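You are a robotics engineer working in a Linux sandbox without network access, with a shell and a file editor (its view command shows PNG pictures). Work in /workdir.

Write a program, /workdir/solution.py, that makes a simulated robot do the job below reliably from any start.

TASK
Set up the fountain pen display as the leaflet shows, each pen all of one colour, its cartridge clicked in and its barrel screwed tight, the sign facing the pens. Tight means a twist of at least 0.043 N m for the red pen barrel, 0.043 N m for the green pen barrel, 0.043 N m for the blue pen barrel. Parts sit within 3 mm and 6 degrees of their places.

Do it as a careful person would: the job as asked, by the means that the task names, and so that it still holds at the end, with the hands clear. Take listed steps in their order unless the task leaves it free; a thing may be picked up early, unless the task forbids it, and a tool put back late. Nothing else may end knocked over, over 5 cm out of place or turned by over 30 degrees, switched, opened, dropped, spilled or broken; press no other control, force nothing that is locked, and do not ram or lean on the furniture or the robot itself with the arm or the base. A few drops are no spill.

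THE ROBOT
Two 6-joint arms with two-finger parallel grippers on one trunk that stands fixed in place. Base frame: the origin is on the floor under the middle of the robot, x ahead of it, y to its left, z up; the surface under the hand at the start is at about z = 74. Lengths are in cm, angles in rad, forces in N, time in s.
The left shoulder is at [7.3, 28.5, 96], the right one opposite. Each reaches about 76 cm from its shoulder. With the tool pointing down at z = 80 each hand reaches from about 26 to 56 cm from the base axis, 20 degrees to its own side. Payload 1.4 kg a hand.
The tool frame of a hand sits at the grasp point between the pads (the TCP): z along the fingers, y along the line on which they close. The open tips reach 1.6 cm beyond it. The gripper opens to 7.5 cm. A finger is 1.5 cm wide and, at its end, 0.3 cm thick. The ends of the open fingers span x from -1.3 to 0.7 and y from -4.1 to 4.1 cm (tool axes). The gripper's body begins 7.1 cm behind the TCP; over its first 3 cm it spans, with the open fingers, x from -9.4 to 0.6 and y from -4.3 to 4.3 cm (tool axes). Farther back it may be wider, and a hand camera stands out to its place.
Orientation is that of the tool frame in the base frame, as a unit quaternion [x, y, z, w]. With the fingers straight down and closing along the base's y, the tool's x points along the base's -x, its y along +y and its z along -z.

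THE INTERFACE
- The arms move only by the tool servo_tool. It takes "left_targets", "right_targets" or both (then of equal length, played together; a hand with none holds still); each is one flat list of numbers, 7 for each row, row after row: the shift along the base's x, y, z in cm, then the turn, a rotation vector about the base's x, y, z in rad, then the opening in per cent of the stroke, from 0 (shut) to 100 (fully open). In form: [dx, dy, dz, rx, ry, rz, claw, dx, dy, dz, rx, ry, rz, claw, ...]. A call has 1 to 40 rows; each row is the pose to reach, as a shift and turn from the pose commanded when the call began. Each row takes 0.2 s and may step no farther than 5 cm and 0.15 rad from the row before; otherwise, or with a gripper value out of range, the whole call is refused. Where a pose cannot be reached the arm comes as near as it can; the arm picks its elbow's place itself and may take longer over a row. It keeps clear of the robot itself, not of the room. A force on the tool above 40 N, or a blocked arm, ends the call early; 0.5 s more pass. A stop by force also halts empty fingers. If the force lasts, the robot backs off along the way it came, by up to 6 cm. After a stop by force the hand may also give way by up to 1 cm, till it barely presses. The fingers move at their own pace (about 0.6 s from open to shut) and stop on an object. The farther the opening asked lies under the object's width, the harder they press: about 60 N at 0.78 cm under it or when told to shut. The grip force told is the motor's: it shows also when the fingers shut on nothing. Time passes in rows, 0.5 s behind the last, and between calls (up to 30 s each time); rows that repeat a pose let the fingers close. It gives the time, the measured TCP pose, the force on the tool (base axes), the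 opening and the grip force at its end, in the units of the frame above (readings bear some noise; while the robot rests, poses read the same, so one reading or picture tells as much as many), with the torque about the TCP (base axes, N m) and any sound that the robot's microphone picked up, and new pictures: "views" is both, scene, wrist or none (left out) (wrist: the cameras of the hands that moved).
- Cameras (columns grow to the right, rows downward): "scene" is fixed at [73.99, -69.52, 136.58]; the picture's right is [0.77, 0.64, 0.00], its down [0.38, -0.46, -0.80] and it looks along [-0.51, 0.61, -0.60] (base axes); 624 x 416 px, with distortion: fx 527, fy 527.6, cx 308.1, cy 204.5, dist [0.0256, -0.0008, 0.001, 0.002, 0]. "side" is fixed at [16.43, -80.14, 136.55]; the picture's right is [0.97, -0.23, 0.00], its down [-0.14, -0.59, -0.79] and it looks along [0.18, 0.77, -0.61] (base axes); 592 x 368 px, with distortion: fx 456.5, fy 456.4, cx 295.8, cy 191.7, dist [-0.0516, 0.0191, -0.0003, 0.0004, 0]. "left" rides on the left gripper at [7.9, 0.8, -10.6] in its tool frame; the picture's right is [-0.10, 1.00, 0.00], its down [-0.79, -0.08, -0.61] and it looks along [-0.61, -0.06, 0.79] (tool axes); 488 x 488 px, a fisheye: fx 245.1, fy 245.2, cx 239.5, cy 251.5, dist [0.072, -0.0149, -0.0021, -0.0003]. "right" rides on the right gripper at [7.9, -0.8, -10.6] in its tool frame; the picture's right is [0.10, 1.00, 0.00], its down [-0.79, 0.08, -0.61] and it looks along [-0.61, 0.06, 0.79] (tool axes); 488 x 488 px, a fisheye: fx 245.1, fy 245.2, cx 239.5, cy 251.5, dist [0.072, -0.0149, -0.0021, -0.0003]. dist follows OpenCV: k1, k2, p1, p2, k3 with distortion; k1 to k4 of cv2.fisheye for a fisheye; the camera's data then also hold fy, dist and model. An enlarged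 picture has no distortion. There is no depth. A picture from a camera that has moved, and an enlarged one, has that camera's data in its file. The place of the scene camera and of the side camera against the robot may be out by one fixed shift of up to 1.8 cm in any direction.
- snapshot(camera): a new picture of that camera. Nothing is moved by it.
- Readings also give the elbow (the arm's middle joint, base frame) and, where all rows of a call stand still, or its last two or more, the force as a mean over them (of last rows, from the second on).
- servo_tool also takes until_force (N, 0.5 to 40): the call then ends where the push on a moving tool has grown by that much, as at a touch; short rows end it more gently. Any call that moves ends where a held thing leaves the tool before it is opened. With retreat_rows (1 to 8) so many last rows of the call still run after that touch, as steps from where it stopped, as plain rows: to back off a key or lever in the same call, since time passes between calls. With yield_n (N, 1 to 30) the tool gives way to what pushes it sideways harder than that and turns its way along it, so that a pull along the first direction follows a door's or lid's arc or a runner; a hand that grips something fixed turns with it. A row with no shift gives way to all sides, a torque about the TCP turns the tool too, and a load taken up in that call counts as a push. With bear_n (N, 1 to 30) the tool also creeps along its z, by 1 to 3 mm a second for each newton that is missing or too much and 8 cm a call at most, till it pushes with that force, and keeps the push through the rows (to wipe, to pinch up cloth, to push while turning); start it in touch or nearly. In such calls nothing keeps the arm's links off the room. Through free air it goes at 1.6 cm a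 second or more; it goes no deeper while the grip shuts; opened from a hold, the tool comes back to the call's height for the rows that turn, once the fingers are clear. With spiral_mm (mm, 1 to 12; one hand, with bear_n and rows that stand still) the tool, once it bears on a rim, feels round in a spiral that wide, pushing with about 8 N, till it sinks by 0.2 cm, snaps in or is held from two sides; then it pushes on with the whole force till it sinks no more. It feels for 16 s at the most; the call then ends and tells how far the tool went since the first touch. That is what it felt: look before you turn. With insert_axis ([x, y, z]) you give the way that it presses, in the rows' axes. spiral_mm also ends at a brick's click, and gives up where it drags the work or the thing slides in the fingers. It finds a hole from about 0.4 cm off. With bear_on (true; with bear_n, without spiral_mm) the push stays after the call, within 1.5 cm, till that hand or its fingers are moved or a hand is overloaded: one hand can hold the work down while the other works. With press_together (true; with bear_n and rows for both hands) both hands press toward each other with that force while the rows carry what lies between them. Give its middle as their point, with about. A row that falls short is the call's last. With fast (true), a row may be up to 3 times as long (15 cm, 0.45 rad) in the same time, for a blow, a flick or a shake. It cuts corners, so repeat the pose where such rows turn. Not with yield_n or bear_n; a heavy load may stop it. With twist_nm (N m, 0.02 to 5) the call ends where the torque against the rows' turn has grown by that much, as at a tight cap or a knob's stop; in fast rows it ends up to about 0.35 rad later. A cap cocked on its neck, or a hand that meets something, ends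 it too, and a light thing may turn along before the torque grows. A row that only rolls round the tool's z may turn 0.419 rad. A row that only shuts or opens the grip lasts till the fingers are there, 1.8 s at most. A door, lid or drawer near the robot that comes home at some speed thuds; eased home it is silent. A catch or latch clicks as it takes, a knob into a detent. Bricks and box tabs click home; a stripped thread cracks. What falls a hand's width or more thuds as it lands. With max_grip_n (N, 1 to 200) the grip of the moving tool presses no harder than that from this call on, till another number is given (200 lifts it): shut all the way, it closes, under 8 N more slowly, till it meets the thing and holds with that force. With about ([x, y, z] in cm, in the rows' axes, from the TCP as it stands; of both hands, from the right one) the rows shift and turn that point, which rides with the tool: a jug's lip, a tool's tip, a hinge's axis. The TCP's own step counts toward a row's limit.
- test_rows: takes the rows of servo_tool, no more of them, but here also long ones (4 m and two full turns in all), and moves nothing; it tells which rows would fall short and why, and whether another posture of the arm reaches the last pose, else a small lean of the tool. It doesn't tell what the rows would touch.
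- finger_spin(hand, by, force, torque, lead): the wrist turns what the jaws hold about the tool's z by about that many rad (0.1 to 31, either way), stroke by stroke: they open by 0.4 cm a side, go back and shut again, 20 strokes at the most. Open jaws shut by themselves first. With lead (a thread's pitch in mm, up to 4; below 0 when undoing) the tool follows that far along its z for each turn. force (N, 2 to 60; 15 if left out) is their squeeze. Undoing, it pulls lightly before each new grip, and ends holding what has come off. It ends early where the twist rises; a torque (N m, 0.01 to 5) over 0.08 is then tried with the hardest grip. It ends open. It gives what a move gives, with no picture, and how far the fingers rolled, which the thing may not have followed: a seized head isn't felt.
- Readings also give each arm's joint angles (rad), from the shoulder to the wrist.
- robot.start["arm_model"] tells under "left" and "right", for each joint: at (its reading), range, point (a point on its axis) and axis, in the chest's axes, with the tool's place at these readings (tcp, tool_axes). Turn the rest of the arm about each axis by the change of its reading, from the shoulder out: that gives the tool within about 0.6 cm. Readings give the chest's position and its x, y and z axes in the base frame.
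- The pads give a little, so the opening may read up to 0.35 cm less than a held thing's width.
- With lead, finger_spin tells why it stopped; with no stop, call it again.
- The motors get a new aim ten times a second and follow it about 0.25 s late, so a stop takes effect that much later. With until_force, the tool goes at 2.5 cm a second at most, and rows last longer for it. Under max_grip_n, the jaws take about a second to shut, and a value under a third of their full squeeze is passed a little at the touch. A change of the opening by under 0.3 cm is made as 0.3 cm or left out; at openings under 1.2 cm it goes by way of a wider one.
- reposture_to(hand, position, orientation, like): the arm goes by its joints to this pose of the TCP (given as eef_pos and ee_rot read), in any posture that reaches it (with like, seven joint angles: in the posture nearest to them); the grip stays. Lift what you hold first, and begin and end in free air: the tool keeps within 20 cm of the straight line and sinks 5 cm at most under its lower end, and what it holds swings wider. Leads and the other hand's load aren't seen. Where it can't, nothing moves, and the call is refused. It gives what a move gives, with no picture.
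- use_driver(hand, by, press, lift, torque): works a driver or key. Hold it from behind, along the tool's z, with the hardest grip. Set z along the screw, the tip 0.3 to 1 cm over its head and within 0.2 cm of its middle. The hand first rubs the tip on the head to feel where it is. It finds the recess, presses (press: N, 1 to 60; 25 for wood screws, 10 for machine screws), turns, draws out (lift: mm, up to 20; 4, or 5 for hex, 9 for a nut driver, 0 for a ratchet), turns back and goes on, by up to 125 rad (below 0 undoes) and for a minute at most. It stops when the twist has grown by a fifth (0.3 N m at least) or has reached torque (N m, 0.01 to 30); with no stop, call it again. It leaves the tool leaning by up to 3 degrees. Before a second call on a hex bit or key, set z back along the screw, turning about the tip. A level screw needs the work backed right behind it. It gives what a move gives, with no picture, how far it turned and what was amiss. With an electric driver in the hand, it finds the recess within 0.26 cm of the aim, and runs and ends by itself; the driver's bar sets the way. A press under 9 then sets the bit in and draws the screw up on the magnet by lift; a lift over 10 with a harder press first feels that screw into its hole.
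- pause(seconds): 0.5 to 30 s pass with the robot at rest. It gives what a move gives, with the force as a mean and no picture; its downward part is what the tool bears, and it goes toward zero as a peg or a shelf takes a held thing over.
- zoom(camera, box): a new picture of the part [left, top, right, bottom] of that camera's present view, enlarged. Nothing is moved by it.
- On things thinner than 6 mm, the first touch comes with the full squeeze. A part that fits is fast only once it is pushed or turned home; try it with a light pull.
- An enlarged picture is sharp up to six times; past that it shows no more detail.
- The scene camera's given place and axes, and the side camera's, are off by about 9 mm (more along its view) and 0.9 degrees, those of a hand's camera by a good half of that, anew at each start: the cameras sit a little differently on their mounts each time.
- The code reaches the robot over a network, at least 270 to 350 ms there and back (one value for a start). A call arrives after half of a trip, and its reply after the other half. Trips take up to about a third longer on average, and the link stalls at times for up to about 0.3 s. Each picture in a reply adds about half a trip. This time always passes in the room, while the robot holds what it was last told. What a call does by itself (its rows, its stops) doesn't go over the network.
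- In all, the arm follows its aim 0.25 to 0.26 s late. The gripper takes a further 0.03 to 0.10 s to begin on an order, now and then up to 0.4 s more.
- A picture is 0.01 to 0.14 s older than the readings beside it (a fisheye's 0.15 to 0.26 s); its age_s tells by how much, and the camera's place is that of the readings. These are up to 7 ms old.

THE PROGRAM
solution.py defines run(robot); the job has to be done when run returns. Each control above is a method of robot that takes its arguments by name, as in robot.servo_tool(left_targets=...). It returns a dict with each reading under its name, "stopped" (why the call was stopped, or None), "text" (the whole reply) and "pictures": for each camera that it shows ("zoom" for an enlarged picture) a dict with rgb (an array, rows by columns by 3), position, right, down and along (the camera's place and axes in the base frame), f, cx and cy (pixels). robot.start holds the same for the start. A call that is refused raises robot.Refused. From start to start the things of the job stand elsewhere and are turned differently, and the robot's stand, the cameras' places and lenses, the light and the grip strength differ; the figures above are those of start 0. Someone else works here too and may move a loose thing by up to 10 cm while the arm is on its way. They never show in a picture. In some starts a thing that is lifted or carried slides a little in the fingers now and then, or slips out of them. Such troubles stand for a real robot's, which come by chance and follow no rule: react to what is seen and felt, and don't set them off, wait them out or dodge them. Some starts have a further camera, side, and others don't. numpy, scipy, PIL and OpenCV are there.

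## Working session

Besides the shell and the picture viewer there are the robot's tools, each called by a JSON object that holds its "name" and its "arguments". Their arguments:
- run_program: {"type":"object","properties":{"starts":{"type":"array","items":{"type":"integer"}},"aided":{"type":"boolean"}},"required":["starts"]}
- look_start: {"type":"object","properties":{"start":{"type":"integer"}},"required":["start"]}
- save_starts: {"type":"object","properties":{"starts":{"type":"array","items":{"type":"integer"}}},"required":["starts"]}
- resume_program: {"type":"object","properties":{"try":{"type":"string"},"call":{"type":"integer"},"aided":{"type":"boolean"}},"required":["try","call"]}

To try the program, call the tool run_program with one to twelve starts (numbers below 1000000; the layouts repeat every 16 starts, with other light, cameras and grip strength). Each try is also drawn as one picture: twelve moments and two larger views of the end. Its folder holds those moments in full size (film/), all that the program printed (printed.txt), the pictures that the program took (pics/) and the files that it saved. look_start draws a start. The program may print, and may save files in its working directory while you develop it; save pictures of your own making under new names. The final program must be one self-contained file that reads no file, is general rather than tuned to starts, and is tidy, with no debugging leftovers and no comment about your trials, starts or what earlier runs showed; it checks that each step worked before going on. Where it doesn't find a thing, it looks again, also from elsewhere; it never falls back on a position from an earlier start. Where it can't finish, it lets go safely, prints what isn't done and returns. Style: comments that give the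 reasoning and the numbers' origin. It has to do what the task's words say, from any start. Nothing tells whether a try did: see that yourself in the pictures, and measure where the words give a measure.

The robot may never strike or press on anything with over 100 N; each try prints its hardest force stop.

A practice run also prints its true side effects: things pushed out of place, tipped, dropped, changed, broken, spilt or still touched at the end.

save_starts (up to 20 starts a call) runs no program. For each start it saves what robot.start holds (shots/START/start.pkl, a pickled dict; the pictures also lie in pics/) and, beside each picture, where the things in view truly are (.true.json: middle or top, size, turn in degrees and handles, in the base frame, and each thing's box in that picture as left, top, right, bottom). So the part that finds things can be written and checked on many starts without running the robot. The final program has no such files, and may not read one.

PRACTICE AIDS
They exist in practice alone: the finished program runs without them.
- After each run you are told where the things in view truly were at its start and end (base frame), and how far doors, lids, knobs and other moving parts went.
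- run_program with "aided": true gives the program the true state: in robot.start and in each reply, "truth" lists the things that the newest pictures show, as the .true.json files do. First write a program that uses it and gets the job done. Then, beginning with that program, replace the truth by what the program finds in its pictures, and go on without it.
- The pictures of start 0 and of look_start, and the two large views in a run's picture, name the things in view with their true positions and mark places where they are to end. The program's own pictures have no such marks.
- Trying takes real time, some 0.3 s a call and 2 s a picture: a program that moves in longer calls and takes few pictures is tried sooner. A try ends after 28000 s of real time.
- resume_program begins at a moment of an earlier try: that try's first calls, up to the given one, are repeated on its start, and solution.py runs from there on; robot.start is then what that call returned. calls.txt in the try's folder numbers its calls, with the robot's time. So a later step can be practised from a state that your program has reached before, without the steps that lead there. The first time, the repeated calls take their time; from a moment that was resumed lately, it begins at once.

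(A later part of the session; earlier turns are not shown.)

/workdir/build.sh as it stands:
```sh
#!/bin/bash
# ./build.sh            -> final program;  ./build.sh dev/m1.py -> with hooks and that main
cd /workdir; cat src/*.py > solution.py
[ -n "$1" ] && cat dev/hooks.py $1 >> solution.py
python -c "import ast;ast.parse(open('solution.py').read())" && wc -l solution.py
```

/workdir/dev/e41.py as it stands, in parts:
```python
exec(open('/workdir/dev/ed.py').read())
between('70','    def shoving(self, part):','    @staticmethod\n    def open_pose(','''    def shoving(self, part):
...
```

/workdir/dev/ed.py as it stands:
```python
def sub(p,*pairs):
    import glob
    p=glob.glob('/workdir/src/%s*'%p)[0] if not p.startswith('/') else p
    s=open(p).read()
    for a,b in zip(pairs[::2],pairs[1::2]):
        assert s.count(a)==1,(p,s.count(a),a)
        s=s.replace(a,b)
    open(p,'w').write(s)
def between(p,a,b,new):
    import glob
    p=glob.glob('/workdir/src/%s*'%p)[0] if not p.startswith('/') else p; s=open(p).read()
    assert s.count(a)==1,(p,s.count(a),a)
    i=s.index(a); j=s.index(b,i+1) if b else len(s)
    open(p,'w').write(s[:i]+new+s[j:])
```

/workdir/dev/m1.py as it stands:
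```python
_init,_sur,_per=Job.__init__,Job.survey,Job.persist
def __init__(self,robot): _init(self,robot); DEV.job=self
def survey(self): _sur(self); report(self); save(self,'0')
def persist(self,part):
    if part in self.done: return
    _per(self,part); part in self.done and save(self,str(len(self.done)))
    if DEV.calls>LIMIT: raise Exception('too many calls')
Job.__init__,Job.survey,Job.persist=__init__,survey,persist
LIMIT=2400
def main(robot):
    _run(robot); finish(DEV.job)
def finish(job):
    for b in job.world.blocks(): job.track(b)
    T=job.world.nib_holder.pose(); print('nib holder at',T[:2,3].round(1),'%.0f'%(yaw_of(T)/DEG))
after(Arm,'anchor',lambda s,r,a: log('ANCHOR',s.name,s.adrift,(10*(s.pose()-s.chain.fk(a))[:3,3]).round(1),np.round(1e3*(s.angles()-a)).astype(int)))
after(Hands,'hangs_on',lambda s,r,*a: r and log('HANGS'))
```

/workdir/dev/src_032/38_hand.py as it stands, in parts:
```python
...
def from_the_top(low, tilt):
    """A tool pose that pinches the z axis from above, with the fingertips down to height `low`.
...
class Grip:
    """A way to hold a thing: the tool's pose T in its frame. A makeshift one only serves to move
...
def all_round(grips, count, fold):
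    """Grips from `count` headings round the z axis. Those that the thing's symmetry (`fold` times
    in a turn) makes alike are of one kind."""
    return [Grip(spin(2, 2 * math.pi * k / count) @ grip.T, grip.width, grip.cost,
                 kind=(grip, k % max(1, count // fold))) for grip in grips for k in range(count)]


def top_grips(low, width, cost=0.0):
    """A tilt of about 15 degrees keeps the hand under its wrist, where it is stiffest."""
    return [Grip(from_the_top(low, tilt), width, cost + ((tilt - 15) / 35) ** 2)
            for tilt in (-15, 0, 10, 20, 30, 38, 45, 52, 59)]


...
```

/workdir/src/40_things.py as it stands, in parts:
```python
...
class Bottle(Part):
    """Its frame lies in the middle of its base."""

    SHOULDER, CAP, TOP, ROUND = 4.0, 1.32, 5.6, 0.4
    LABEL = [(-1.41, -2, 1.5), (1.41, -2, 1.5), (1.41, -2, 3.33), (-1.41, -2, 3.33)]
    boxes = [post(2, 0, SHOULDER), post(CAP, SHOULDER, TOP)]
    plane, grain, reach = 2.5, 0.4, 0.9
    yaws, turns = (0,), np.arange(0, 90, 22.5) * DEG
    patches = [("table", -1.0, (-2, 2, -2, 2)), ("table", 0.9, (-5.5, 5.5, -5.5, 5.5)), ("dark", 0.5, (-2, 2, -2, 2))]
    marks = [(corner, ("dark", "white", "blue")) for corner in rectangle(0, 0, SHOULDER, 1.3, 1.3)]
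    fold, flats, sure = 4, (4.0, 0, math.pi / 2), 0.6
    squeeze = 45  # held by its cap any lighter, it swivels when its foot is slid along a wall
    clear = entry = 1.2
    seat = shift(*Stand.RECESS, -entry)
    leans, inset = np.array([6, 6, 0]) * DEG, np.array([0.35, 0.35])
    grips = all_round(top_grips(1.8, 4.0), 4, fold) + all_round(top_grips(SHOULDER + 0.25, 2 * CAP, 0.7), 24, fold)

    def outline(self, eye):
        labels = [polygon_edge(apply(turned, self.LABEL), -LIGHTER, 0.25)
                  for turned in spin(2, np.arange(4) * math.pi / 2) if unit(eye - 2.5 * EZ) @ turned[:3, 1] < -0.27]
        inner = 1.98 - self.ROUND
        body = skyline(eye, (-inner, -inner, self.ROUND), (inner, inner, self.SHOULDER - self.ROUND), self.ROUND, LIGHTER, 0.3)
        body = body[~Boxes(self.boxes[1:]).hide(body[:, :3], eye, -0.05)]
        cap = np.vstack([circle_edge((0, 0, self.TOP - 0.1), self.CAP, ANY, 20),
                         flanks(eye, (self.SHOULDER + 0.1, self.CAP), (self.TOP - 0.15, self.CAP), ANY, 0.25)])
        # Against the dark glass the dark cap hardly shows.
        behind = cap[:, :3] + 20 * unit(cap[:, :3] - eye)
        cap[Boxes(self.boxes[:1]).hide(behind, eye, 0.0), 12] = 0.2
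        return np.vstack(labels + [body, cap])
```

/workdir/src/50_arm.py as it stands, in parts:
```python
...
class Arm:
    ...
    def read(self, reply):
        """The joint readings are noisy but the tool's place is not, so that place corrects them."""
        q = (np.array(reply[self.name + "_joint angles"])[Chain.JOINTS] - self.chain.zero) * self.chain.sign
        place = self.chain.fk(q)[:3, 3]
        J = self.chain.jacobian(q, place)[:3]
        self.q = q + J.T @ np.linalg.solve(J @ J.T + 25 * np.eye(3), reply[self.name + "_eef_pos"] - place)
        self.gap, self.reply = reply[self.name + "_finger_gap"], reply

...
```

```bash
cd /workdir && sed -n 60,155p src/38_hand.py
```

```text
    parts = []
    for side in (-1, 1):
        def at(x, y, z):
            return np.array([x, side * (gap / 2 + y), z])
        outer = [at(FRONT, 0.28, 1.44), at(FRONT, 0.72, -1.0), at(FRONT, 1.9, -3.98)]
        inner = [at(0.5, 0, 1.62), at(-0.45, 0, 1.62), at(-2.64, 0, -1.24)]
        parts += [line_edge(a, b, side * EY, LIGHTER, 0.2) for a, b in zip(outer, outer[1:])]
        parts += [line_edge(a, b, -side * EY, LIGHTER, 0.25) for a, b in zip(inner, inner[1:])]
        parts.append(line_edge(at(FRONT, 0.08, TIP), at(FRONT, 0.25, TIP), EZ, LIGHTER, 0.05))
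    return np.vstack(parts)


def aimed(heading, tilt):
    """Tool orientations with the fingers tilted from straight down toward a heading.

    The camera lies on the side away from the heading, so a positive tilt lowers it.
    """
    return spin(2, heading) @ spin(1, -np.asarray(tilt)) @ DOWN


def grid(*values):
    return [axis.ravel() for axis in np.meshgrid(*values, indexing="ij")]


def placed(R, points):
    T = R.copy()
    T[..., :3, 3] = points
    return T


def from_the_top(low, tilt):
    """A tool pose that pinches the z axis from above, with the fingertips down to height `low`.

    A tilted finger meets the axis near its lowest corner, so that much of its pad lies on it.
    """
    x = (FRONT + BACK) / 2 + 0.38 * np.clip(tilt / 25, -1, 1)
    dip = max((corner - x) * math.sin(tilt * DEG) for corner in (FRONT, BACK))
    return shift(z=low + dip) @ aimed(0, tilt * DEG) @ shift(-x, 0, -TIP)


def from_the_side(z, tilt, past):
    """A tool pose that pinches the z axis at height z, with the fingertips `past` beyond it."""
    behind = (past - (FRONT - BACK) / 2 * abs(math.cos(tilt * DEG))) / abs(math.sin(tilt * DEG))
    return shift(z=z) @ aimed(0, tilt * DEG) @ shift(-(FRONT + BACK) / 2, 0, behind - TIP)


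def lowest_tip(T, gap, down):
    """How far the fingertips of a hand at T reach in a direction."""
    return float((apply(T, box_corners((BACK, -gap / 2 - 0.3, TIP), (FRONT, gap / 2 + 0.3, TIP))) @ down).max())


class Grip:
    """A way to hold a thing: the tool's pose T in its frame. A makeshift one only serves to move
    the thing out into the open.

    The fingers may shut on it askew, from the pose `entry` with `span` between them, and turn it.
    """

    def __init__(self, T, width, cost, makeshift=False, kind=None, entry=None, span=None):
        self.T, self.width, self.cost, self.makeshift, self.kind = T, width, cost, makeshift, kind or self
        self.entry, self.span = T if entry is None else entry, span or width

    def askew(self, point, axis, angle, cost):
        """The same grip, begun with the hand turned about an axis through a point of the thing."""
        entry = about(point, spin(axis, angle * DEG)) @ self.T
        span = self.width / math.cos(angle * DEG) + 1.4 * abs(math.tan(angle * DEG))
        return Grip(self.T, self.width, self.cost + cost, self.makeshift, self.kind, entry, span)


def all_round(grips, count, fold):
    """Grips from `count` headings round the z axis. Those that the thing's symmetry (`fold` times
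    in a turn) makes alike are of one kind."""
    return [Grip(spin(2, 2 * math.pi * k / count) @ grip.T, grip.width, grip.cost,
                 kind=(grip, k % max(1, count // fold))) for grip in grips for k in range(count)]


def top_grips(low, width, cost=0.0):
    """A tilt of about 15 degrees keeps the hand under its wrist, where it is stiffest."""
    return [Grip(from_the_top(low, tilt), width, cost + ((tilt - 15) / 35) ** 2)
            for tilt in (-15, 0, 10, 20, 30, 38, 45, 52, 59)]


def table_grips(places, radius, width, makeshift=False):
    """Grips on a rod that lies with its x pointing down, with the fingertips on the table.

    To reach far or keep off a wall, the hand may lean along the rod and across it, and may come
    askew: the rod then swivels into line as the fingers shut.
    """
    grips = []
    for (z, cost), way, lean, across in itertools.product(
            places, (-1, 1), (0, -12, 12, -25, 25, -35, 35, -45, 45, -55, 55), (0, -12, 12, -24, 24, -33, 33)):
        T = spin(2, (across + 90 - 90 * way) * DEG) @ from_the_side(z, way * (90 + lean), 0.6 * radius)
        grip = Grip(shift(x=radius - lowest_tip(T, width, EX)) @ T, width,
                    cost + (lean / 40) ** 2 + (across / 17) ** 2, makeshift)
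        grips += [grip.askew((0, 0, z), 0, angle, (angle / 24) ** 2) for angle in (0, -15, 15, -28, 28, -40, 40)]
    return grips
```

```bash
cd /workdir && python - <<'E'
exec(open('/workdir/dev/ed.py').read())
sub('38','''def top_grips(low, width, cost=0.0):
    """A tilt of about 15 degrees keeps the hand under its wrist, where it is stiffest."""
    return [Grip(from_the_top(low, tilt), width, cost + ((tilt - 15) / 35) ** 2)''','''def top_grips(low, width, cost=0.0, leeway=35):
    """A tilt of about 15 degrees keeps the hand under its wrist, where it is stiffest."""
    return [Grip(from_the_top(low, tilt), width, cost + ((tilt - 15) / leeway) ** 2)''')
sub('40','''    grips = all_round(top_grips(1.8, 4.0), 4, fold) + all_round(top_grips(SHOULDER + 0.25, 2 * CAP, 0.7), 24, fold)''','''    grips = (all_round(top_grips(1.8, 4.0), 4, fold)
             + all_round(top_grips(SHOULDER + 0.25, 2 * CAP, 0.7, 24), 24, fold))''')
E
./build.sh dev/m1.py
```

```text
3141 solution.py
```

{"name": "run_program", "arguments": {"starts": [160,161,162,163,166,167,169,172,174,175,182,188]}}

```text
start 160: the program ran to its end; ended at 1531 s after 767 calls; force stops 0; side effects: none; picture: runs/038_start160/film.png
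truly, at the start (base frame, cm): wooden pen stand middle [44.3, -6.9, 76.0], turned 69.0 degrees; red nib unit middle [27.9, 26.2, 74.7], turned 131.0 degrees; green nib unit middle [21.9, -2.6, 74.7], turned -111.0 degrees; blue nib unit middle [50.8, 26.6, 74.7], turned -18.0 degrees; header sign middle [43.5, 25.0, 80.6], turned -101.0 degrees; square ink bottle middle [30.3, -7.1, 76.8], turned -156.0 degrees; red ink cartridge middle [29.9, -40.4, 76.9], turned -88.0 degrees; red pen barrel middle [35.7, -35.0, 80.2], turned -88.0 degrees; green ink cartridge middle [29.6, -30.0, 76.9], turned -88.0 degrees; green pen barrel middle [35.6, -29.8, 80.2], turned -88.0 degrees; blue ink cartridge middle [29.7, -35.2, 76.9], turned -88.0 degrees; blue pen barrel middle [35.9, -40.2, 80.2], turned -88.0 degrees; barrel holder middle [32.7, -35.1, 75.8], turned -88.0 degrees; nib holder middle [39.9, 25.7, 75.9], turned -101.0 degrees; fountain pen leaflet middle [68.9, -10.6, 87.3], turned -87.0 degrees
truly, at the end (base frame, cm): wooden pen stand middle [44.3, -6.9, 76.0], turned 69.0 degrees; red nib unit middle [42.8, -16.2, 77.8], turned -175.0 degrees; green nib unit middle [44.9, -10.8, 77.8], turned 65.0 degrees; blue nib unit middle [47.0, -5.4, 77.8], turned 4.0 degrees; header sign middle [39.6, -8.8, 80.5], turned 69.0 degrees; square ink bottle middle [48.5, 0.8, 79.6], turned 69.0 degrees; red ink cartridge middle [42.8, -16.2, 81.7], turned 66.0 degrees; red pen barrel middle [42.8, -16.2, 84.0], turned 22.0 degrees; green ink cartridge middle [44.9, -10.8, 81.7], turned 4.0 degrees; green pen barrel middle [44.9, -10.8, 84.0], turned 7.0 degrees; blue ink cartridge middle [47.0, -5.4, 81.7], turned 140.0 degrees; blue pen barrel middle [47.0, -5.4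, 84.0], turned 32.0 degrees; barrel holder middle [32.7, -35.1, 75.8], turned -88.0 degrees; nib holder middle [39.9, 25.7, 75.9], turned -101.0 degrees
The display is set up.
nib holder at [38.9 26.5] -101
calls 767 pics 366 t 1530 cpu 88

start 161: the program ran to its end; ended at 1821 s after 941 calls; force stops 0; side effects: none; picture: runs/038_start161/film.png
truly, at the start (base frame, cm): wooden pen stand middle [48.4, -2.3, 76.0], turned -171.0 degrees; red nib unit middle [51.0, 33.9, 74.7], turned -141.0 degrees; green nib unit middle [41.9, 18.3, 74.7], turned -32.0 degrees; blue nib unit middle [63.5, 15.2, 74.7], turned -118.0 degrees; header sign middle [55.9, 19.5, 80.6], turned -86.0 degrees; square ink bottle middle [64.3, -37.7, 76.8], turned -3.0 degrees; red ink cartridge middle [42.2, -32.0, 76.9], turned -119.0 degrees; red pen barrel middle [49.9, -30.4, 80.2], turned -119.0 degrees; green ink cartridge middle [47.2, -22.9, 76.9], turned -119.0 degrees; green pen barrel middle [52.4, -25.8, 80.2], turned -119.0 degrees; blue ink cartridge middle [44.7, -27.5, 76.9], turned -119.0 degrees; blue pen barrel middle [47.4, -34.9, 80.2], turned -119.0 degrees; nib holder middle [52.3, 19.3, 75.9], turned -86.0 degrees; barrel holder middle [47.3, -28.9, 75.8], turned -119.0 degrees
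truly, at the end (base frame, cm): wooden pen stand middle [48.4, -2.3, 76.0], turned -171.0 degrees; red nib unit middle [57.2, 1.1, 77.8], turned -115.0 degrees; green nib unit middle [51.4, 0.2, 77.8], turned -54.0 degrees; blue nib unit middle [45.7, -0.7, 77.8], turned -116.0 degrees; header sign middle [52.4, -5.4, 80.5], turned -171.0 degrees; square ink bottle middle [39.5, -2.5, 79.6], turned 8.0 degrees; red ink cartridge middle [57.2, 1.1, 81.7], turned -13.0 degrees; red pen barrel middle [57.2, 1.1, 84.0], turned -55.0 degrees; green ink cartridge middle [51.4, 0.2, 81.7], turned -10.0 degrees; green pen barrel middle [51.4, 0.2, 84.0], turned -11.0 degrees; blue ink cartridge middle [45.7, -0.7, 81.7], turned -55.0 degrees; blue pen barrel middle [45.7, -0.7, 84.0], turned 21.0 degrees; barrel holder middle [47.3, -28.9, 75.8], turned -119.0 degrees
Trouble: the right hand shut to 1.44 cm on the blue nib unit.
The display is set up.
nib holder at [53.2 19.5] -86
calls 941 pics 433 t 1820 cpu 102

start 162: the program ran to its end; ended at 1934 s after 1012 calls; force stops 0; side effects: none; picture: runs/038_start162/film.png
truly, at the start (base frame, cm): wooden pen stand middle [58.4, 11.3, 76.0], turned 96.0 degrees; red nib unit middle [39.8, 36.9, 74.7], turned -75.0 degrees; green nib unit middle [55.5, 46.3, 74.7], turned 168.0 degrees; blue nib unit middle [41.8, 48.8, 74.7], turned 130.0 degrees; header sign middle [52.3, 40.4, 80.6], turned -85.0 degrees; square ink bottle middle [59.9, -16.3, 76.8], turned 174.0 degrees; red ink cartridge middle [41.8, -18.8, 76.9], turned -101.0 degrees; red pen barrel middle [48.6, -14.8, 80.2], turned -101.0 degrees; green ink cartridge middle [43.7, -8.6, 76.9], turned -101.0 degrees; green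 pen barrel middle [49.6, -9.7, 80.2], turned -101.0 degrees; blue ink cartridge middle [42.7, -13.7, 76.9], turned -101.0 degrees; blue pen barrel middle [47.7, -19.9, 80.2], turned -101.0 degrees; nib holder middle [48.7, 40.0, 75.9], turned -85.0 degrees; barrel holder middle [45.7, -14.3, 75.8], turned -101.0 degrees
truly, at the end (base frame, cm): wooden pen stand middle [58.4, 11.3, 76.0], turned 96.0 degrees; red nib unit middle [61.3, 2.4, 77.8], turned -149.0 degrees; green nib unit middle [60.7, 8.1, 77.8], turned -28.0 degrees; blue nib unit middle [60.1, 13.9, 77.8], turned -88.0 degrees; header sign middle [55.1, 7.5, 80.5], turned 96.0 degrees; square ink bottle middle [58.7, 20.2, 79.6], turned -84.0 degrees; red pen barrel middle [61.3, 2.4, 84.0], turned -105.0 degrees; green pen barrel middle [60.7, 8.1, 84.0], turned -58.0 degrees; blue pen barrel middle [60.1, 13.9, 84.0], turned -67.0 degrees; nib holder middle [49.0, 37.0, 75.9], turned -85.0 degrees
Trouble: the green nib unit is not where it was.
Trouble: the blue cartridge does not go into its place.
Trouble: the bottle does not go into its place.
The display is set up.
nib holder at [49.4 37.1] -85
calls 1012 pics 487 t 1932 cpu 113

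start 163: the program ran to its end; ended at 1618 s after 818 calls; force stops 0; side effects: none; picture: runs/038_start163/film.png
truly, at the start (base frame, cm): wooden pen stand middle [46.5, -5.0, 76.0], turned -90.0 degrees; red nib unit middle [54.2, 4.8, 74.7], turned 160.0 degrees; green nib unit middle [38.4, -9.4, 74.7], turned 2.0 degrees; blue nib unit middle [45.5, 20.1, 74.7], turned -29.0 degrees; header sign middle [37.8, 25.3, 80.6], turned -61.0 degrees; square ink bottle middle [31.3, -22.6, 76.8], turned -129.0 degrees; red ink cartridge middle [46.7, -39.9, 76.9], turned -109.0 degrees; red pen barrel middle [54.0, -36.9, 80.2], turned -109.0 degrees; green ink cartridge middle [50.1, -30.1, 76.9], turned -109.0 degrees; green pen barrel middle [55.7, -32.0, 80.2], turned -109.0 degrees; blue ink cartridge middle [48.4, -35.0, 76.9], turned -109.0 degrees; blue pen barrel middle [52.3, -41.8, 80.2], turned -109.0 degrees; nib holder middle [34.6, 23.5, 75.9], turned -61.0 degrees; barrel holder middle [51.2, -36.0, 75.8], turned -109.0 degrees
truly, at the end (base frame, cm): wooden pen stand middle [45.0, -11.9, 76.0], turned -90.0 degrees; red nib unit middle [43.0, -2.7, 77.8], turned 26.0 degrees; green nib unit middle [43.0, -8.5, 77.8], turned 25.0 degrees; blue nib unit middle [43.0, -14.3, 77.8], turned -34.0 degrees; header sign middle [48.6, -8.5, 80.5], turned -90.0 degrees; square ink bottle middle [43.7, -20.7, 79.6], turned 180.0 degrees; red pen barrel middle [43.0, -2.7, 84.0], turned -21.0 degrees; green pen barrel middle [43.0, -8.5, 84.0], turned -37.0 degrees; blue pen barrel middle [43.0, -14.3, 84.0], turned 7.0 degrees; nib holder middle [34.6, 23.5, 75.9], turned -60.0 degrees; barrel holder middle [51.1, -35.9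, 75.8], turned -109.0 degrees
Trouble: the right hand does not get to where it aims.
Trouble: the right hand shut to 1.43 cm on the blue nib unit.
Trouble: the blue barrel does not sit right.
The display is set up.
nib holder at [33.6 22.9] -60
calls 818 pics 390 t 1617 cpu 97

start 166: the program ran to its end; ended at 1808 s after 927 calls; force stops 0; side effects: none; picture: runs/038_start166/film.png
truly, at the start (base frame, cm): wooden pen stand middle [54.3, -4.4, 76.0], turned 101.0 degrees; red nib unit middle [44.1, 15.7, 74.7], turned -155.0 degrees; green nib unit middle [48.0, 33.8, 74.7], turned 88.0 degrees; blue nib unit middle [54.3, 20.1, 74.7], turned -165.0 degrees; header sign middle [65.0, 21.9, 80.6], turned -72.0 degrees; square ink bottle middle [40.3, -17.0, 76.8], turned -165.0 degrees; red ink cartridge middle [43.1, -37.9, 76.9], turned -100.0 degrees; red pen barrel middle [49.8, -33.7, 80.2], turned -100.0 degrees; green ink cartridge middle [44.8, -27.6, 76.9], turned -100.0 degrees; green pen barrel middle [50.7, -28.6, 80.2], turned -100.0 degrees; blue ink cartridge middle [43.9, -32.7, 76.9], turned -100.0 degrees; blue pen barrel middle [49.0, -38.9, 80.2], turned -100.0 degrees; barrel holder middle [46.9, -33.2, 75.8], turned -100.0 degrees; nib holder middle [61.5, 20.8, 75.9], turned -72.0 degrees
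truly, at the end (base frame, cm): wooden pen stand middle [54.3, -4.4, 76.0], turned 101.0 degrees; red nib unit middle [58.0, -13.0, 77.8], turned 37.0 degrees; green nib unit middle [56.9, -7.3, 77.8], turned -23.0 degrees; blue nib unit middle [55.7, -1.7, 77.8], turned 38.0 degrees; header sign middle [51.6, -8.4, 80.6], turned 101.0 degrees; square ink bottle middle [53.7, 4.5, 79.6], turned -169.0 degrees; red ink cartridge middle [58.0, -13.0, 81.7], turned -25.0 degrees; red pen barrel middle [58.0, -13.0, 84.0], turned 10.0 degrees; green ink cartridge middle [56.9, -7.3, 81.7], turned 4.0 degrees; green pen barrel middle [56.9, -7.3, 84.0], turned 6.0 degrees; blue ink cartridge middle [55.7, -1.7, 81.7], turned -8.0 degrees; blue pen barrel middle [55.7, -1.7, 84.0], turned -69.0 degrees; barrel holder middle [46.8, -33.2, 75.8], turned -100.0 degrees
Trouble: the right hand does not get to where it aims.
Trouble: the blue nib unit is not where it was.
The display is set up.
nib holder at [64.5 22.1] -69
calls 927 pics 434 t 1806 cpu 101

start 167: the program ran to its end; ended at 1889 s after 1003 calls; force stops 0; side effects: none; picture: runs/038_start167/film.png
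truly, at the start (base frame, cm): wooden pen stand middle [56.1, 2.4, 76.0], turned -171.0 degrees; red nib unit middle [49.5, 30.7, 74.7], turned 94.0 degrees; green nib unit middle [49.7, -8.9, 74.7], turned -176.0 degrees; blue nib unit middle [54.2, 31.9, 74.7], turned 140.0 degrees; header sign middle [65.3, 24.0, 80.6], turned -83.0 degrees; square ink bottle middle [42.6, -19.7, 76.8], turned -27.0 degrees; red ink cartridge middle [49.0, -38.5, 76.9], turned -90.0 degrees; red pen barrel middle [55.0, -33.2, 80.2], turned -90.0 degrees; green ink cartridge middle [49.0, -28.1, 76.9], turned -90.0 degrees; green pen barrel middle [55.0, -28.0, 80.2], turned -90.0 degrees; blue ink cartridge middle [49.0, -33.3, 76.9], turned -90.0 degrees; blue pen barrel middle [55.0, -38.4, 80.2], turned -90.0 degrees; barrel holder middle [52.0, -33.2, 75.8], turned -90.0 degrees; nib holder middle [61.7, 23.5, 75.9], turned -83.0 degrees
truly, at the end (base frame, cm): wooden pen stand middle [56.1, 2.4, 76.0], turned -171.0 degrees; red nib unit middle [64.9, 5.8, 77.8], turned 66.0 degrees; green nib unit middle [59.2, 4.9, 77.8], turned 4.0 degrees; blue nib unit middle [53.5, 4.1, 77.8], turned 64.0 degrees; header sign middle [60.1, -0.6, 80.5], turned -171.0 degrees; square ink bottle middle [47.2, 2.3, 79.6], turned -81.0 degrees; red ink cartridge middle [64.9, 5.8, 81.7], turned -7.0 degrees; red pen barrel middle [64.9, 5.8, 84.0], turned -39.0 degrees; green ink cartridge middle [59.2, 4.9, 81.7], turned -14.0 degrees; green pen barrel middle [59.2, 4.9, 84.0], turned 30.0 degrees; blue ink cartridge middle [53.5, 4.1, 81.7], turned 4.0 degrees; blue pen barrel middle [53.5, 4.1, 84.0], turned 32.0 degrees; barrel holder middle [51.9, -33.2, 75.8], turned -89.0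 degrees
Trouble: the right arm did not get there: stopped in row 2 (right hand): the arm was blocked; the commanded pose is now the measured one.
Trouble: the right hand does not get to where it aims.
Trouble: the green barrel rests on the cartridge.
Trouble: the green barrel rests on the cartridge.
The display is set up.
nib holder at [62.6 23.5] -83
calls 1003 pics 477 t 1887 cpu 109

start 169: the program ran to its end; ended at 1519 s after 758 calls; force stops 0; side effects: none; picture: runs/038_start169/film.png
truly, at the start (base frame, cm): wooden pen stand middle [45.4, -8.0, 76.0], turned -27.0 degrees; red nib unit middle [26.3, -5.6, 74.7], turned 48.0 degrees; green nib unit middle [62.3, 27.2, 74.7], turned 99.0 degrees; blue nib unit middle [35.5, 20.0, 74.7], turned 8.0 degrees; header sign middle [55.0, 24.3, 80.6], turned -91.0 degrees; square ink bottle middle [32.1, -25.8, 76.8], turned -20.0 degrees; red ink cartridge middle [44.2, -39.2, 76.9], turned -106.0 degrees; red pen barrel middle [51.4, -35.8, 80.2], turned -106.0 degrees; green ink cartridge middle [47.0, -29.2, 76.9], turned -106.0 degrees; green pen barrel middle [52.8, -30.8, 80.2], turned -106.0 degrees; blue ink cartridge middle [45.6, -34.2, 76.9], turned -106.0 degrees; blue pen barrel middle [50.0, -40.8, 80.2], turned -106.0 degrees; barrel holder middle [48.5, -35.0, 75.8], turned -106.0 degrees; nib holder middle [51.3, 24.4, 75.9], turned -91.0 degrees
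truly, at the end (base frame, cm): wooden pen stand middle [45.4, -8.0, 76.0], turned -27.0 degrees; red nib unit middle [36.3, -5.6, 77.8], turned -92.0 degrees; green nib unit middle [41.4, -8.3, 77.8], turned 89.0 degrees; blue nib unit middle [46.6, -10.9, 77.8], turned 30.0 degrees; header sign middle [44.0, -3.3, 80.5], turned -27.0 degrees; square ink bottle middle [52.7, -13.0, 79.6], turned -117.0 degrees; red ink cartridge middle [36.3, -5.6, 81.7], turned -62.0 degrees; red pen barrel middle [36.3, -5.6, 84.0], turned 30.0 degrees; green ink cartridge middle [41.4, -8.3, 81.7], turned -63.0 degrees; green pen barrel middle [41.4, -8.3, 84.0], turned 27.0 degrees; blue ink cartridge middle [46.6, -10.9, 81.7], turned -75.0 degrees; blue pen barrel middle [46.6, -10.9, 84.0], turned 29.0 degrees; barrel holder middle [48.5, -34.9, 75.8], turned -106.0 degrees
The display is set up.
nib holder at [50.9 23.3] -91
calls 758 pics 366 t 1516 cpu 89

start 172: the program ran to its end; ended at 1815 s after 864 calls; force stops 0; side effects: none; picture: runs/038_start172/film.png
truly, at the start (base frame, cm): wooden pen stand middle [47.3, -7.5, 76.0], turned -83.0 degrees; red nib unit middle [64.7, -4.9, 74.7], turned -121.0 degrees; green nib unit middle [52.9, 17.9, 74.7], turned -3.0 degrees; blue nib unit middle [51.8, 35.3, 74.7], turned 30.0 degrees; header sign middle [48.0, 16.4, 80.6], turned -106.0 degrees; square ink bottle middle [59.0, -13.8, 76.8], turned -165.0 degrees; red ink cartridge middle [56.3, -40.8, 76.9], turned -79.0 degrees; red pen barrel middle [61.2, -34.6, 80.2], turned -79.0 degrees; green ink cartridge middle [54.3, -30.6, 76.9], turned -79.0 degrees; green pen barrel middle [60.2, -29.5, 80.2], turned -79.0 degrees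; blue ink cartridge middle [55.3, -35.7, 76.9], turned -79.0 degrees; blue pen barrel middle [62.2, -39.7, 80.2], turned -79.0 degrees; nib holder middle [44.4, 17.4, 75.9], turned -106.0 degrees
truly, at the end (base frame, cm): wooden pen stand middle [47.3, -7.5, 76.0], turned -83.0 degrees; red nib unit middle [44.1, 1.4, 77.8], turned 33.0 degrees; green nib unit middle [44.9, -4.4, 77.8], turned -26.0 degrees; blue nib unit middle [45.6, -10.2, 77.8], turned -87.0 degrees; header sign middle [50.4, -3.7, 80.5], turned -83.0 degrees; square ink bottle middle [47.2, -16.4, 79.6], turned -83.0 degrees; red pen barrel middle [44.1, 1.4, 84.0], turned -54.0 degrees; green pen barrel middle [44.9, -4.4, 84.0], turned -25.0 degrees; blue pen barrel middle [45.6, -10.2, 84.0], turned -27.0 degrees; nib holder middle [44.3, 17.5, 75.9], turned -105.0 degrees; barrel holder middle [58.2, -35.0, 75.8], turned -79.0 degrees
The display is set up.
nib holder at [43.6 18.7] -105
calls 864 pics 399 t 1813 cpu 105

start 174: the program ran to its end; ended at 1776 s after 898 calls; force stops 0; side effects: none; picture: runs/038_start174/film.png
truly, at the start (base frame, cm): wooden pen stand middle [38.3, -12.2, 76.0], turned 78.0 degrees; red nib unit middle [41.8, 21.0, 74.7], turned -169.0 degrees; green nib unit middle [62.1, 30.9, 74.7], turned -138.0 degrees; blue nib unit middle [64.6, 25.8, 74.7], turned 24.0 degrees; header sign middle [57.6, 20.6, 80.6], turned -112.0 degrees; square ink bottle middle [63.4, -27.0, 76.8], turned 41.0 degrees; red ink cartridge middle [47.7, -45.1, 76.9], turned -99.0 degrees; red pen barrel middle [54.4, -40.9, 80.2], turned -99.0 degrees; green ink cartridge middle [49.4, -34.8, 76.9], turned -99.0 degrees; green pen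 barrel middle [55.3, -35.8, 80.2], turned -99.0 degrees; blue ink cartridge middle [48.5, -40.0, 76.9], turned -99.0 degrees; blue pen barrel middle [53.6, -46.1, 80.2], turned -99.0 degrees; nib holder middle [54.2, 22.0, 75.9], turned -112.0 degrees; barrel holder middle [51.5, -40.4, 75.8], turned -99.0 degrees
truly, at the end (base frame, cm): wooden pen stand middle [38.3, -12.2, 76.0], turned 78.0 degrees; red nib unit middle [38.4, -21.6, 77.8], turned 14.0 degrees; green nib unit middle [39.6, -15.9, 77.8], turned -106.0 degrees; blue nib unit middle [40.8, -10.2, 77.8], turned 74.0 degrees; header sign middle [34.1, -14.7, 80.5], turned 78.0 degrees; square ink bottle middle [41.3, -3.8, 79.6], turned -12.0 degrees; red ink cartridge middle [38.4, -21.6, 81.7], turned -76.0 degrees; red pen barrel middle [38.4, -21.6, 84.0], turned -1.0 degrees; green ink cartridge middle [39.6, -15.9, 81.7], turned -75.0 degrees; green pen barrel middle [39.6, -15.9, 84.0], turned -1.0 degrees; blue ink cartridge middle [40.8, -10.2, 81.7], turned -63.0 degrees; blue pen barrel middle [40.8, -10.2, 84.0], turned 14.0 degrees; barrel holder middle [51.4, -40.4, 75.8], turned -99.0 degrees
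Trouble: the left arm did not get there: stopped in row 10 (left hand): the held thing left the tool; the commanded pose is now the measured one.
Trouble: the right hand shut to 1.43 cm on the red nib unit.
The display is set up.
nib holder at [53.6 19.3] -113
calls 898 pics 433 t 1775 cpu 107

start 175: the program ran to its end; ended at 1562 s after 821 calls; force stops 0; side effects: none; picture: runs/038_start175/film.png
truly, at the start (base frame, cm): wooden pen stand middle [42.6, -8.6, 76.0], turned 173.0 degrees; red nib unit middle [39.8, 32.5, 74.7], turned -63.0 degrees; green nib unit middle [42.4, 6.0, 74.7], turned 134.0 degrees; blue nib unit middle [36.1, 32.4, 74.7], turned -50.0 degrees; header sign middle [54.4, 20.9, 80.6], turned -87.0 degrees; square ink bottle middle [31.2, -38.1, 76.8], turned 146.0 degrees; red ink cartridge middle [48.4, -33.4, 76.9], turned -104.0 degrees; red pen barrel middle [55.4, -29.8, 80.2], turned -104.0 degrees; green ink cartridge middle [50.8, -23.3, 76.9], turned -104.0 degrees; green pen barrel middle [56.7, -24.8, 80.2], turned -104.0 degrees; blue ink cartridge middle [49.6, -28.4, 76.9], turned -104.0 degrees; blue pen barrel middle [54.2, -34.9, 80.2], turned -104.0 degrees; barrel holder middle [52.5, -29.1, 75.8], turned -104.0 degrees; nib holder middle [50.7, 20.7, 75.9], turned -87.0 degrees
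truly, at the end (base frame, cm): wooden pen stand middle [42.6, -8.6, 76.0], turned 173.0 degrees; red nib unit middle [52.0, -7.7, 77.8], turned -131.0 degrees; green nib unit middle [46.2, -7.0, 77.8], turned -131.0 degrees; blue nib unit middle [40.5, -6.3, 77.8], turned -71.0 degrees; header sign middle [45.5, -12.6, 80.5], turned 173.0 degrees; square ink bottle middle [34.0, -6.3, 79.6], turned -7.0 degrees; red ink cartridge middle [52.0, -7.7, 81.7], turned -72.0 degrees; red pen barrel middle [52.0, -7.7, 84.0], turned -41.0 degrees; green ink cartridge middle [46.2, -7.0, 81.7], turned -58.0 degrees; green pen barrel middle [46.2, -7.0, 84.0], turned -27.0 degrees; blue ink cartridge middle [40.5, -6.3, 81.7], turned -57.0 degrees; blue pen barrel middle [40.5, -6.3, 84.0], turned 33.0 degrees; barrel holder middle [52.5, -29.1, 75.8], turned -104.0 degrees
Trouble: the blue nib unit is not where it was.
The display is set up.
nib holder at [50.  21.8] -87
calls 821 pics 402 t 1560 cpu 92

start 182: the program ran to its end; ended at 1955 s after 1011 calls; force stops 0; side effects: none; picture: runs/038_start182/film.png
truly, at the start (base frame, cm): wooden pen stand middle [54.3, -4.4, 76.0], turned 101.0 degrees; red nib unit middle [44.1, 15.7, 74.7], turned -155.0 degrees; green nib unit middle [48.0, 33.8, 74.7], turned 88.0 degrees; blue nib unit middle [54.3, 20.1, 74.7], turned -165.0 degrees; header sign middle [65.0, 21.9, 80.6], turned -72.0 degrees; square ink bottle middle [40.3, -17.0, 76.8], turned -165.0 degrees; red ink cartridge middle [43.1, -37.9, 76.9], turned -100.0 degrees; red pen barrel middle [49.8, -33.7, 80.2], turned -100.0 degrees; green ink cartridge middle [44.8, -27.6, 76.9], turned -100.0 degrees; green pen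 barrel middle [50.7, -28.6, 80.2], turned -100.0 degrees; blue ink cartridge middle [43.9, -32.7, 76.9], turned -100.0 degrees; blue pen barrel middle [49.0, -38.9, 80.2], turned -100.0 degrees; barrel holder middle [46.9, -33.2, 75.8], turned -100.0 degrees
truly, at the end (base frame, cm): wooden pen stand middle [54.3, -4.4, 76.0], turned 101.0 degrees; red nib unit middle [58.1, -13.0, 77.8], turned 37.0 degrees; green nib unit middle [56.9, -7.3, 77.8], turned 37.0 degrees; blue nib unit middle [55.7, -1.7, 77.8], turned -24.0 degrees; header sign middle [51.2, -8.5, 80.5], turned 101.0 degrees; square ink bottle middle [53.7, 4.5, 79.6], turned -169.0 degrees; red pen barrel middle [58.1, -13.0, 84.0], turned 8.0 degrees; green ink cartridge middle [56.9, -7.3, 81.7], turned 5.0 degrees; green pen barrel middle [56.9, -7.3, 84.0], turned -23.0 degrees; blue pen barrel middle [55.7, -1.7, 84.0], turned -68.0 degrees; barrel holder middle [46.8, -33.2, 75.8], turned -100.0 degrees
Trouble: the green barrel rests on the cartridge.
Trouble: the right hand does not get to where it aims.
The display is set up.
nib holder at [63.8 21.4] -71
calls 1011 pics 496 t 1953 cpu 110

start 188: the program ran to its end; ended at 1569 s after 779 calls; force stops 0; side effects: none; picture: runs/038_start188/film.png
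truly, at the start (base frame, cm): wooden pen stand middle [47.3, -7.5, 76.0], turned -83.0 degrees; red nib unit middle [64.7, -4.9, 74.7], turned -121.0 degrees; green nib unit middle [52.9, 17.9, 74.7], turned -3.0 degrees; blue nib unit middle [51.8, 35.3, 74.7], turned 30.0 degrees; header sign middle [48.0, 16.4, 80.6], turned -106.0 degrees; square ink bottle middle [59.0, -13.8, 76.8], turned -165.0 degrees; red ink cartridge middle [56.3, -40.8, 76.9], turned -79.0 degrees; red pen barrel middle [61.2, -34.6, 80.2], turned -79.0 degrees; green ink cartridge middle [54.3, -30.6, 76.9], turned -79.0 degrees; green pen barrel middle [60.2, -29.5, 80.2], turned -79.0 degrees; blue ink cartridge middle [55.3, -35.7, 76.9], turned -79.0 degrees; blue pen barrel middle [62.2, -39.7, 80.2], turned -79.0 degrees; nib holder middle [44.4, 17.4, 75.9], turned -106.0 degrees; barrel holder middle [58.3, -35.1, 75.8], turned -79.0 degrees
truly, at the end (base frame, cm): wooden pen stand middle [47.3, -7.5, 76.0], turned -83.0 degrees; red nib unit middle [44.1, 1.4, 77.8], turned -25.0 degrees; green nib unit middle [44.8, -4.4, 77.8], turned -27.0 degrees; blue nib unit middle [45.6, -10.2, 77.8], turned 33.0 degrees; header sign middle [50.4, -3.7, 80.5], turned -83.0 degrees; square ink bottle middle [47.2, -16.5, 79.6], turned -83.0 degrees; red ink cartridge middle [44.1, 1.4, 81.7], turned -55.0 degrees; red pen barrel middle [44.1, 1.4, 84.0], turned -55.0 degrees; green ink cartridge middle [44.8, -4.4, 81.7], turned -57.0 degrees; green pen barrel middle [44.8, -4.4, 84.0], turned -41.0 degrees; blue ink cartridge middle [45.6, -10.2, 81.7], turned -71.0 degrees; blue pen barrel middle [45.6, -10.2, 84.0], turned -28.0 degrees; nib holder middle [43.2, 17.5,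 75.9], turned -100.0 degrees; barrel holder middle [58.2, -35.1, 75.8], turned -79.0 degrees
Trouble: the left arm cannot reach along its way.
Trouble: the blue nib unit is not where it was.
The display is set up.
nib holder at [43.  17.4] -100
calls 779 pics 369 t 1567 cpu 91
```

```bash
cd /workdir; ls runs/038_start182; sed -n 70,96p src/40_things.py
```

```text
calls.txt
cp_0.pkl
cp_1.pkl
cp_10.pkl
cp_11.pkl
cp_2.pkl
cp_3.pkl
cp_4.pkl
cp_5.pkl
cp_6.pkl
cp_7.pkl
cp_8.pkl
cp_9.pkl
film
film.png
fits.pkl
log.txt
ov
pics
printed.txt
solution.py


def top_of(block):
    """The height of a block's top; None stands for the table."""
    return TABLE if block is None else block.pose()[2, 3]


def spot(shade, half_x, half_y, rim):
    """Patches for a rectangle of one shade, with other shades around it."""
    ratio = half_x * half_y / ((half_x + rim) * (half_y + rim) - half_x * half_y)
    return [(shade, 1 + 0.6 * ratio, (-half_x, half_x, -half_y, half_y)),
            (shade, -0.6 * (1 + ratio), (-half_x - rim, half_x + rim, -half_y - rim, half_y + rim))]


class Stand(Thing):
    """Its frame lies in the middle of its top; the pens stand toward -y."""

    SOCKETS = {"red": (-9.2, -2.0), "green": (-3.4, -2.0), "blue": (2.4, -2.0)}
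    SLOT, RECESS = (-3.4, 3.6), (8.85, -1.2)
    boxes = [(HERE, (-12.5, -5, -4), (12.5, 5, 0))]
    plane, patches = 2.5, spot("wood", 12.5, 5, 2.5)
    edges = np.vstack(
        [polygon_edge(rectangle(0, 0, 0, 12.5, 5), ANY, 0.6, 0.6),
         polygon_edge(rectangle(*SLOT, 0, 7.05, 0.23), LIGHTER, 0.6),
         polygon_edge(rectangle(*RECESS, 0, 2.05, 2.05), ANY, 0.4, 0.6)]
        + [polygon_edge(hexagon(x, y, 0, 1.3), LIGHTER, 0.18) for x, y in SOCKETS.values()]
        + [circle_edge((x, y - 2, 0.01), 0.5, unit(to_wood), 12, 0.5) for (x, y), to_wood
```

```bash
cd /workdir && cat dev/hooks.py; cat start0/pics/000_scene.json | head -30; ls shots | head -30; ls pics | head
```

```text
# ======================= development hooks (not in the final program) =======================
import os, pickle, sys, time, traceback
np.set_printoptions(precision=2, suppress=True, linewidth=200)
exec(open('/workdir/dev/draw.py').read())
class DEV: calls=0; t=0.0; depth=0; n=0; job=None; f=None; view=None; items=[]; notes=[]; pics=0; robot=None
def log(*a):
    if DEV.f is None: DEV.f=open('log.txt','w'); os.makedirs('ov',exist_ok=True)
    print('%4d %4.0f'%(DEV.calls,DEV.t),' '*DEV.depth,*a,file=DEV.f,flush=True)
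def nm(x):
    if hasattr(x,'name'): return x.name
    if isinstance(x,Grip):
        return 'grip(tilt %.0f w %.2f span %.2f c %.1f)'%(math.degrees(math.atan2(-x.T[2,0],-x.T[2,2])),x.width,x.span,x.cost)
    if isinstance(x,(list,tuple)): return '['+','.join(nm(y) for y in x)+']'
    if isinstance(x,float): return '%.2f'%x
    if isinstance(x,np.ndarray): return str(x) if x.size<8 else 'arr'
    return '' if callable(x) else str(x)
class Spy:
    def __init__(s,r): s.__dict__['r']=r
    def __getattr__(s,k):
        f=getattr(s.r,k)
        if k in('start','Refused'): return f
        def call(**kw):
            DEV.calls+=1; r=f(**kw); DEV.t=r.get('time_s',DEV.t)
            if k in('zoom','snapshot'): DEV.pics+=1
            odd=[l for l in r['text'].split('\n') if any(w in l.lower() for w in('sound','click','thud','crack','short','heard','left the'))]
            if k=='test_rows' and odd: log('TEST',r['text'][:600])
            elif r.get('stopped') or odd: log('!!',k,r.get('stopped'),' / '.join(odd)[:300])
            return r
        return call
    def __reduce__(s): return (int,())
def traced(cls,*names):
    for n in names:
        def mk(f,n):
            def g(self,*a,**k):
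                log('>',n,*[nm(x) for x in a]); DEV.depth+=1
                try: return f(self,*a,**k)
                finally: DEV.depth-=1
            return g
        if hasattr(cls,n): setattr(cls,n,mk(getattr(cls,n),n))
def flush_view():
    if DEV.view is not None:
        v,name=DEV.view
        cv2.imwrite('ov/%s.jpg'%name,draw(v,DEV.items,1.0,0.6,name+'\n'+'\n'.join(DEV.notes))[...,::-1])
    DEV.view,DEV.items,DEV.notes=None,[],[]
_pic=World.picture
def picture(self,eye,*a,**k):
    flush_view(); v=_pic(self,eye,*a,**k); v.tag='%04d_%s'%(DEV.calls,eye.name); DEV.view=(v,v.tag); return v
World.picture=picture
def note(view,th,fit,col,what):
    if DEV.view and DEV.view[0] is view and fit.seen:
        DEV.items.append((th.outline,fit.T,col)); DEV.notes.append('%s %s %.2f/%d'%(what,th.name,fit.agree,fit.seen))
_fit,_learn,_search,_obs=World.fit,World.learn,World.search,World.observe
def fit(self,eye,view,th,*a,**k):
    f=_fit(self,eye,view,th,*a,**k); f.view=view; DEV.last=f; return f
def search(self,eye,view,th,least,*a):
    f=_search(self,eye,view,th,least,*a)
    if f is None: log('  search',eye.name,th.name,'none')
    else: f.view=view
    return f
def learn(self,eye,th,f):
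    if len(f.rows)==1: log('  %s roll %.1f'%(eye.name,f.rest[0]*0.02/DEG)); return _learn(self,eye,th,f)
    rd,nd=lambda: inv(eye.camera())@th.pose(),eye.camera_nodes()+th.nodes()
    su=self.belief.surprise(rd,nd,f); T0=rd(); _learn(self,eye,th,f); T1=rd(); d=gap_between(T0,T1)
    view=getattr(f,'view',DEV.last.view if hasattr(DEV,'last') else None); f.view=view
    note(f.view,th,Fit(T1,agree=f.agree,seen=f.seen),(0,255,255),'')
    log('  %s sees %s %.2f/%d su %.1f d %s r %s'%(eye.name,th.name,f.agree,f.seen,su,10*(T1-T0)[:3,3].round(2),(d[3:]/DEG).round(1)))
    with open('fits.pkl','ab') as o: pickle.dump((getattr(f.view,'tag',None),th.name,T1,f.agree,eye.camera(),th.parent and th.parent.name),o)
def observe(self,eye,view,th,*a,**k):
    r=_obs(self,eye,view,th,*a,**k)
    if r is False: note(view,th,DEV.last,(255,0,0),'NO'); log('  %s MISSES %s %.2f/%d'%(eye.name,th.name,DEV.last.agree,DEV.last.seen))
    return r
World.fit,World.learn,World.search,World.observe=fit,learn,search,observe
_cf=Arm.can_follow
def can_follow(self,path):
    r=_cf(self,path)
    if not r: log('PATH',self.chain.low,self.chain.high,*[self.readings(q)+self.sag for q in path[::4]])
    return r
Arm.can_follow=can_follow
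_follow,_grip=Arm.follow,Arm.grip
def follow(self,path,*a,**k):
    _follow(self,path,*a,**k); T=self.pose()
    log('  %s %d rows at %s miss mm %s q %s'%(self.name,len(path),T[:3,3].round(1),(10*(T-self.chain.fk(path[-1]))[:3,3]).round(1),np.round(1e3*(self.angles()-path[-1])).astype(int)))
def grip(self,*a,**k):
    _grip(self,*a,**k); log('  %s grip %s -> gap %.2f force %.1f'%(self.name,a,self.gap,self.reply[self.name+'_grasp_force']))
Arm.follow,Arm.grip=follow,grip
for cls in (Lookout,Hands,globals().get('Job')):
    if cls: traced(cls,*[n for n,f in vars(cls).items() if callable(f) and n[0]!='_' and n not in
        ('look','nearest_arms','park','travel','furnish','set_out','insist_on','spot','way','stages','parked','try_to','work','vote','seen_anyhow','check_hold','sight') and not isinstance(f,staticmethod)])
for _n in('stir','scrub'):
    def _mk(f,n):
        def g(*a): log('>',n); return f(*a)
        return staticmethod(g)
    setattr(Hands,_n,_mk(getattr(Hands,_n),_n))
def after(cls,n,f):
    g=getattr(cls,n)
    def h(self,*a,**k):
        try: r=g(self,*a,**k)
        except Exception: f(self,'exc',*a); raise
        f(self,r,*a); return r
    setattr(cls,n,h)
after(Hands,'probe',lambda s,r,arm,rod: log('height %.2f'%(rod.offset()[2]-rod.entry),rod.offset()))
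after(Job,'try_to',lambda s,r,*a: r is not None and log('TROUBLE',r))
after(Arm,'take_stock',lambda s,r: log('STOCK',s.name))
_put=World.put
def put(self,th,par,T,sp):
    if sys._getframe(1).f_code.co_name=='inspect' and sp[2,2]<0.01:
        o=th.offset(); log('OFF',th.name,'aside %.2f height %.2f + %.2f lean %.1f'%(norm(o[:2]),o[2],th.base.offset()[2] if isinstance(th.base,Nib) else 0,lean_of(inv(th.place())@th.pose())/DEG))
    _put(self,th,par,T,sp)
World.put=put
def insp(s,r,arm,th,*a):
    if isinstance(r,str):
        o=th.offset(); log('OFF BAD',th.name,'aside %.2f height %.2f + %.2f lean %.1f'%(norm(o[:2]),o[2],th.base.offset()[2] if isinstance(th.base,Nib) else 0,lean_of(inv(th.place())@th.pose())/DEG))
    if isinstance(th,Barrel) and a: log('TW %.2f'%th.turns_made)
after(Job,'inspect',insp)
def report(job):
    w=job.world
    for th in w.known():
        T=th.pose(); log('  =',th.name,apply(T,(0,0,getattr(th,'length',0)/2)).round(2),'yaw %.1f'%(yaw_of(T)/DEG if not(isinstance(th,Rod) and th.lies()) else math.atan2(-T[1,2],-T[0,2])/DEG-90),'lean %.1f'%(lean_of(T)/DEG),th.parent and th.parent.name)
    for a in w.arms: log('  =',a.name,'offsets',a.offset.value/DEG,'sd',np.sqrt(np.diag(w.belief.P)[a.offset.at])/DEG,'foot',a.foot.value*(1,1,1,1e3,1e3,1e3),'cap %.3f'%(0.13*np.exp(a.cap.value[2])),'sd %.2f'%w.belief.P[a.cap.at,a.cap.at][2,2]**.5)
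def save(job,name):
    for e in job.world.arms+job.world.fixed: e.lens._blurred={}
    for a in job.world.arms: a.reply={k:v for k,v in a.reply.items() if k!='pictures'}
    pickle.dump((job,DEV.calls),open('cp_%s.pkl'%name,'wb')); log('CHECKPOINT',name,DEV.calls)
def load(path,robot):
    job,DEV.calls=pickle.load(open(path,'rb')); job.world.robot=robot
    for a in job.world.arms: a.robot=robot
    return job
class _M: pass
_m=_M(); _m.__dict__=globals(); sys.modules['sol']=_m
for _c in list(globals().values()):
    if isinstance(_c,type) and _c.__module__==Thing.__module__ and _c is not Thing: _c.__module__='sol'
Thing.__module__='sol'
_run=run
def run(robot):
    t0=time.process_time()
    try: main(Spy(robot))
    except Exception as e:
        log(traceback.format_exc()); print('EXC',repr(e)[:200])
    flush_view()
    if DEV.job: report(DEV.job)
    print('calls',DEV.calls,'pics',DEV.pics,'t %.0f'%DEV.t,'cpu %.0f'%(time.process_time()-t0))
{"position": [73.99, -69.52, 136.58], "right": [0.7673, 0.6413, 0.0], "down": [0.3835, -0.4589, -0.8014], "along": [-0.514, 0.6149, -0.5981], "f": 527.0, "cx": 308.1, "cy": 204.5, "fy": 527.6, "dist": [0.0256, -0.0008, 0.001, 0.002, 0], "model": "radial", "age_s": 0.108}0
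1
10
11
12
13
14
15
2
3
4
5
6
7
8
9
```

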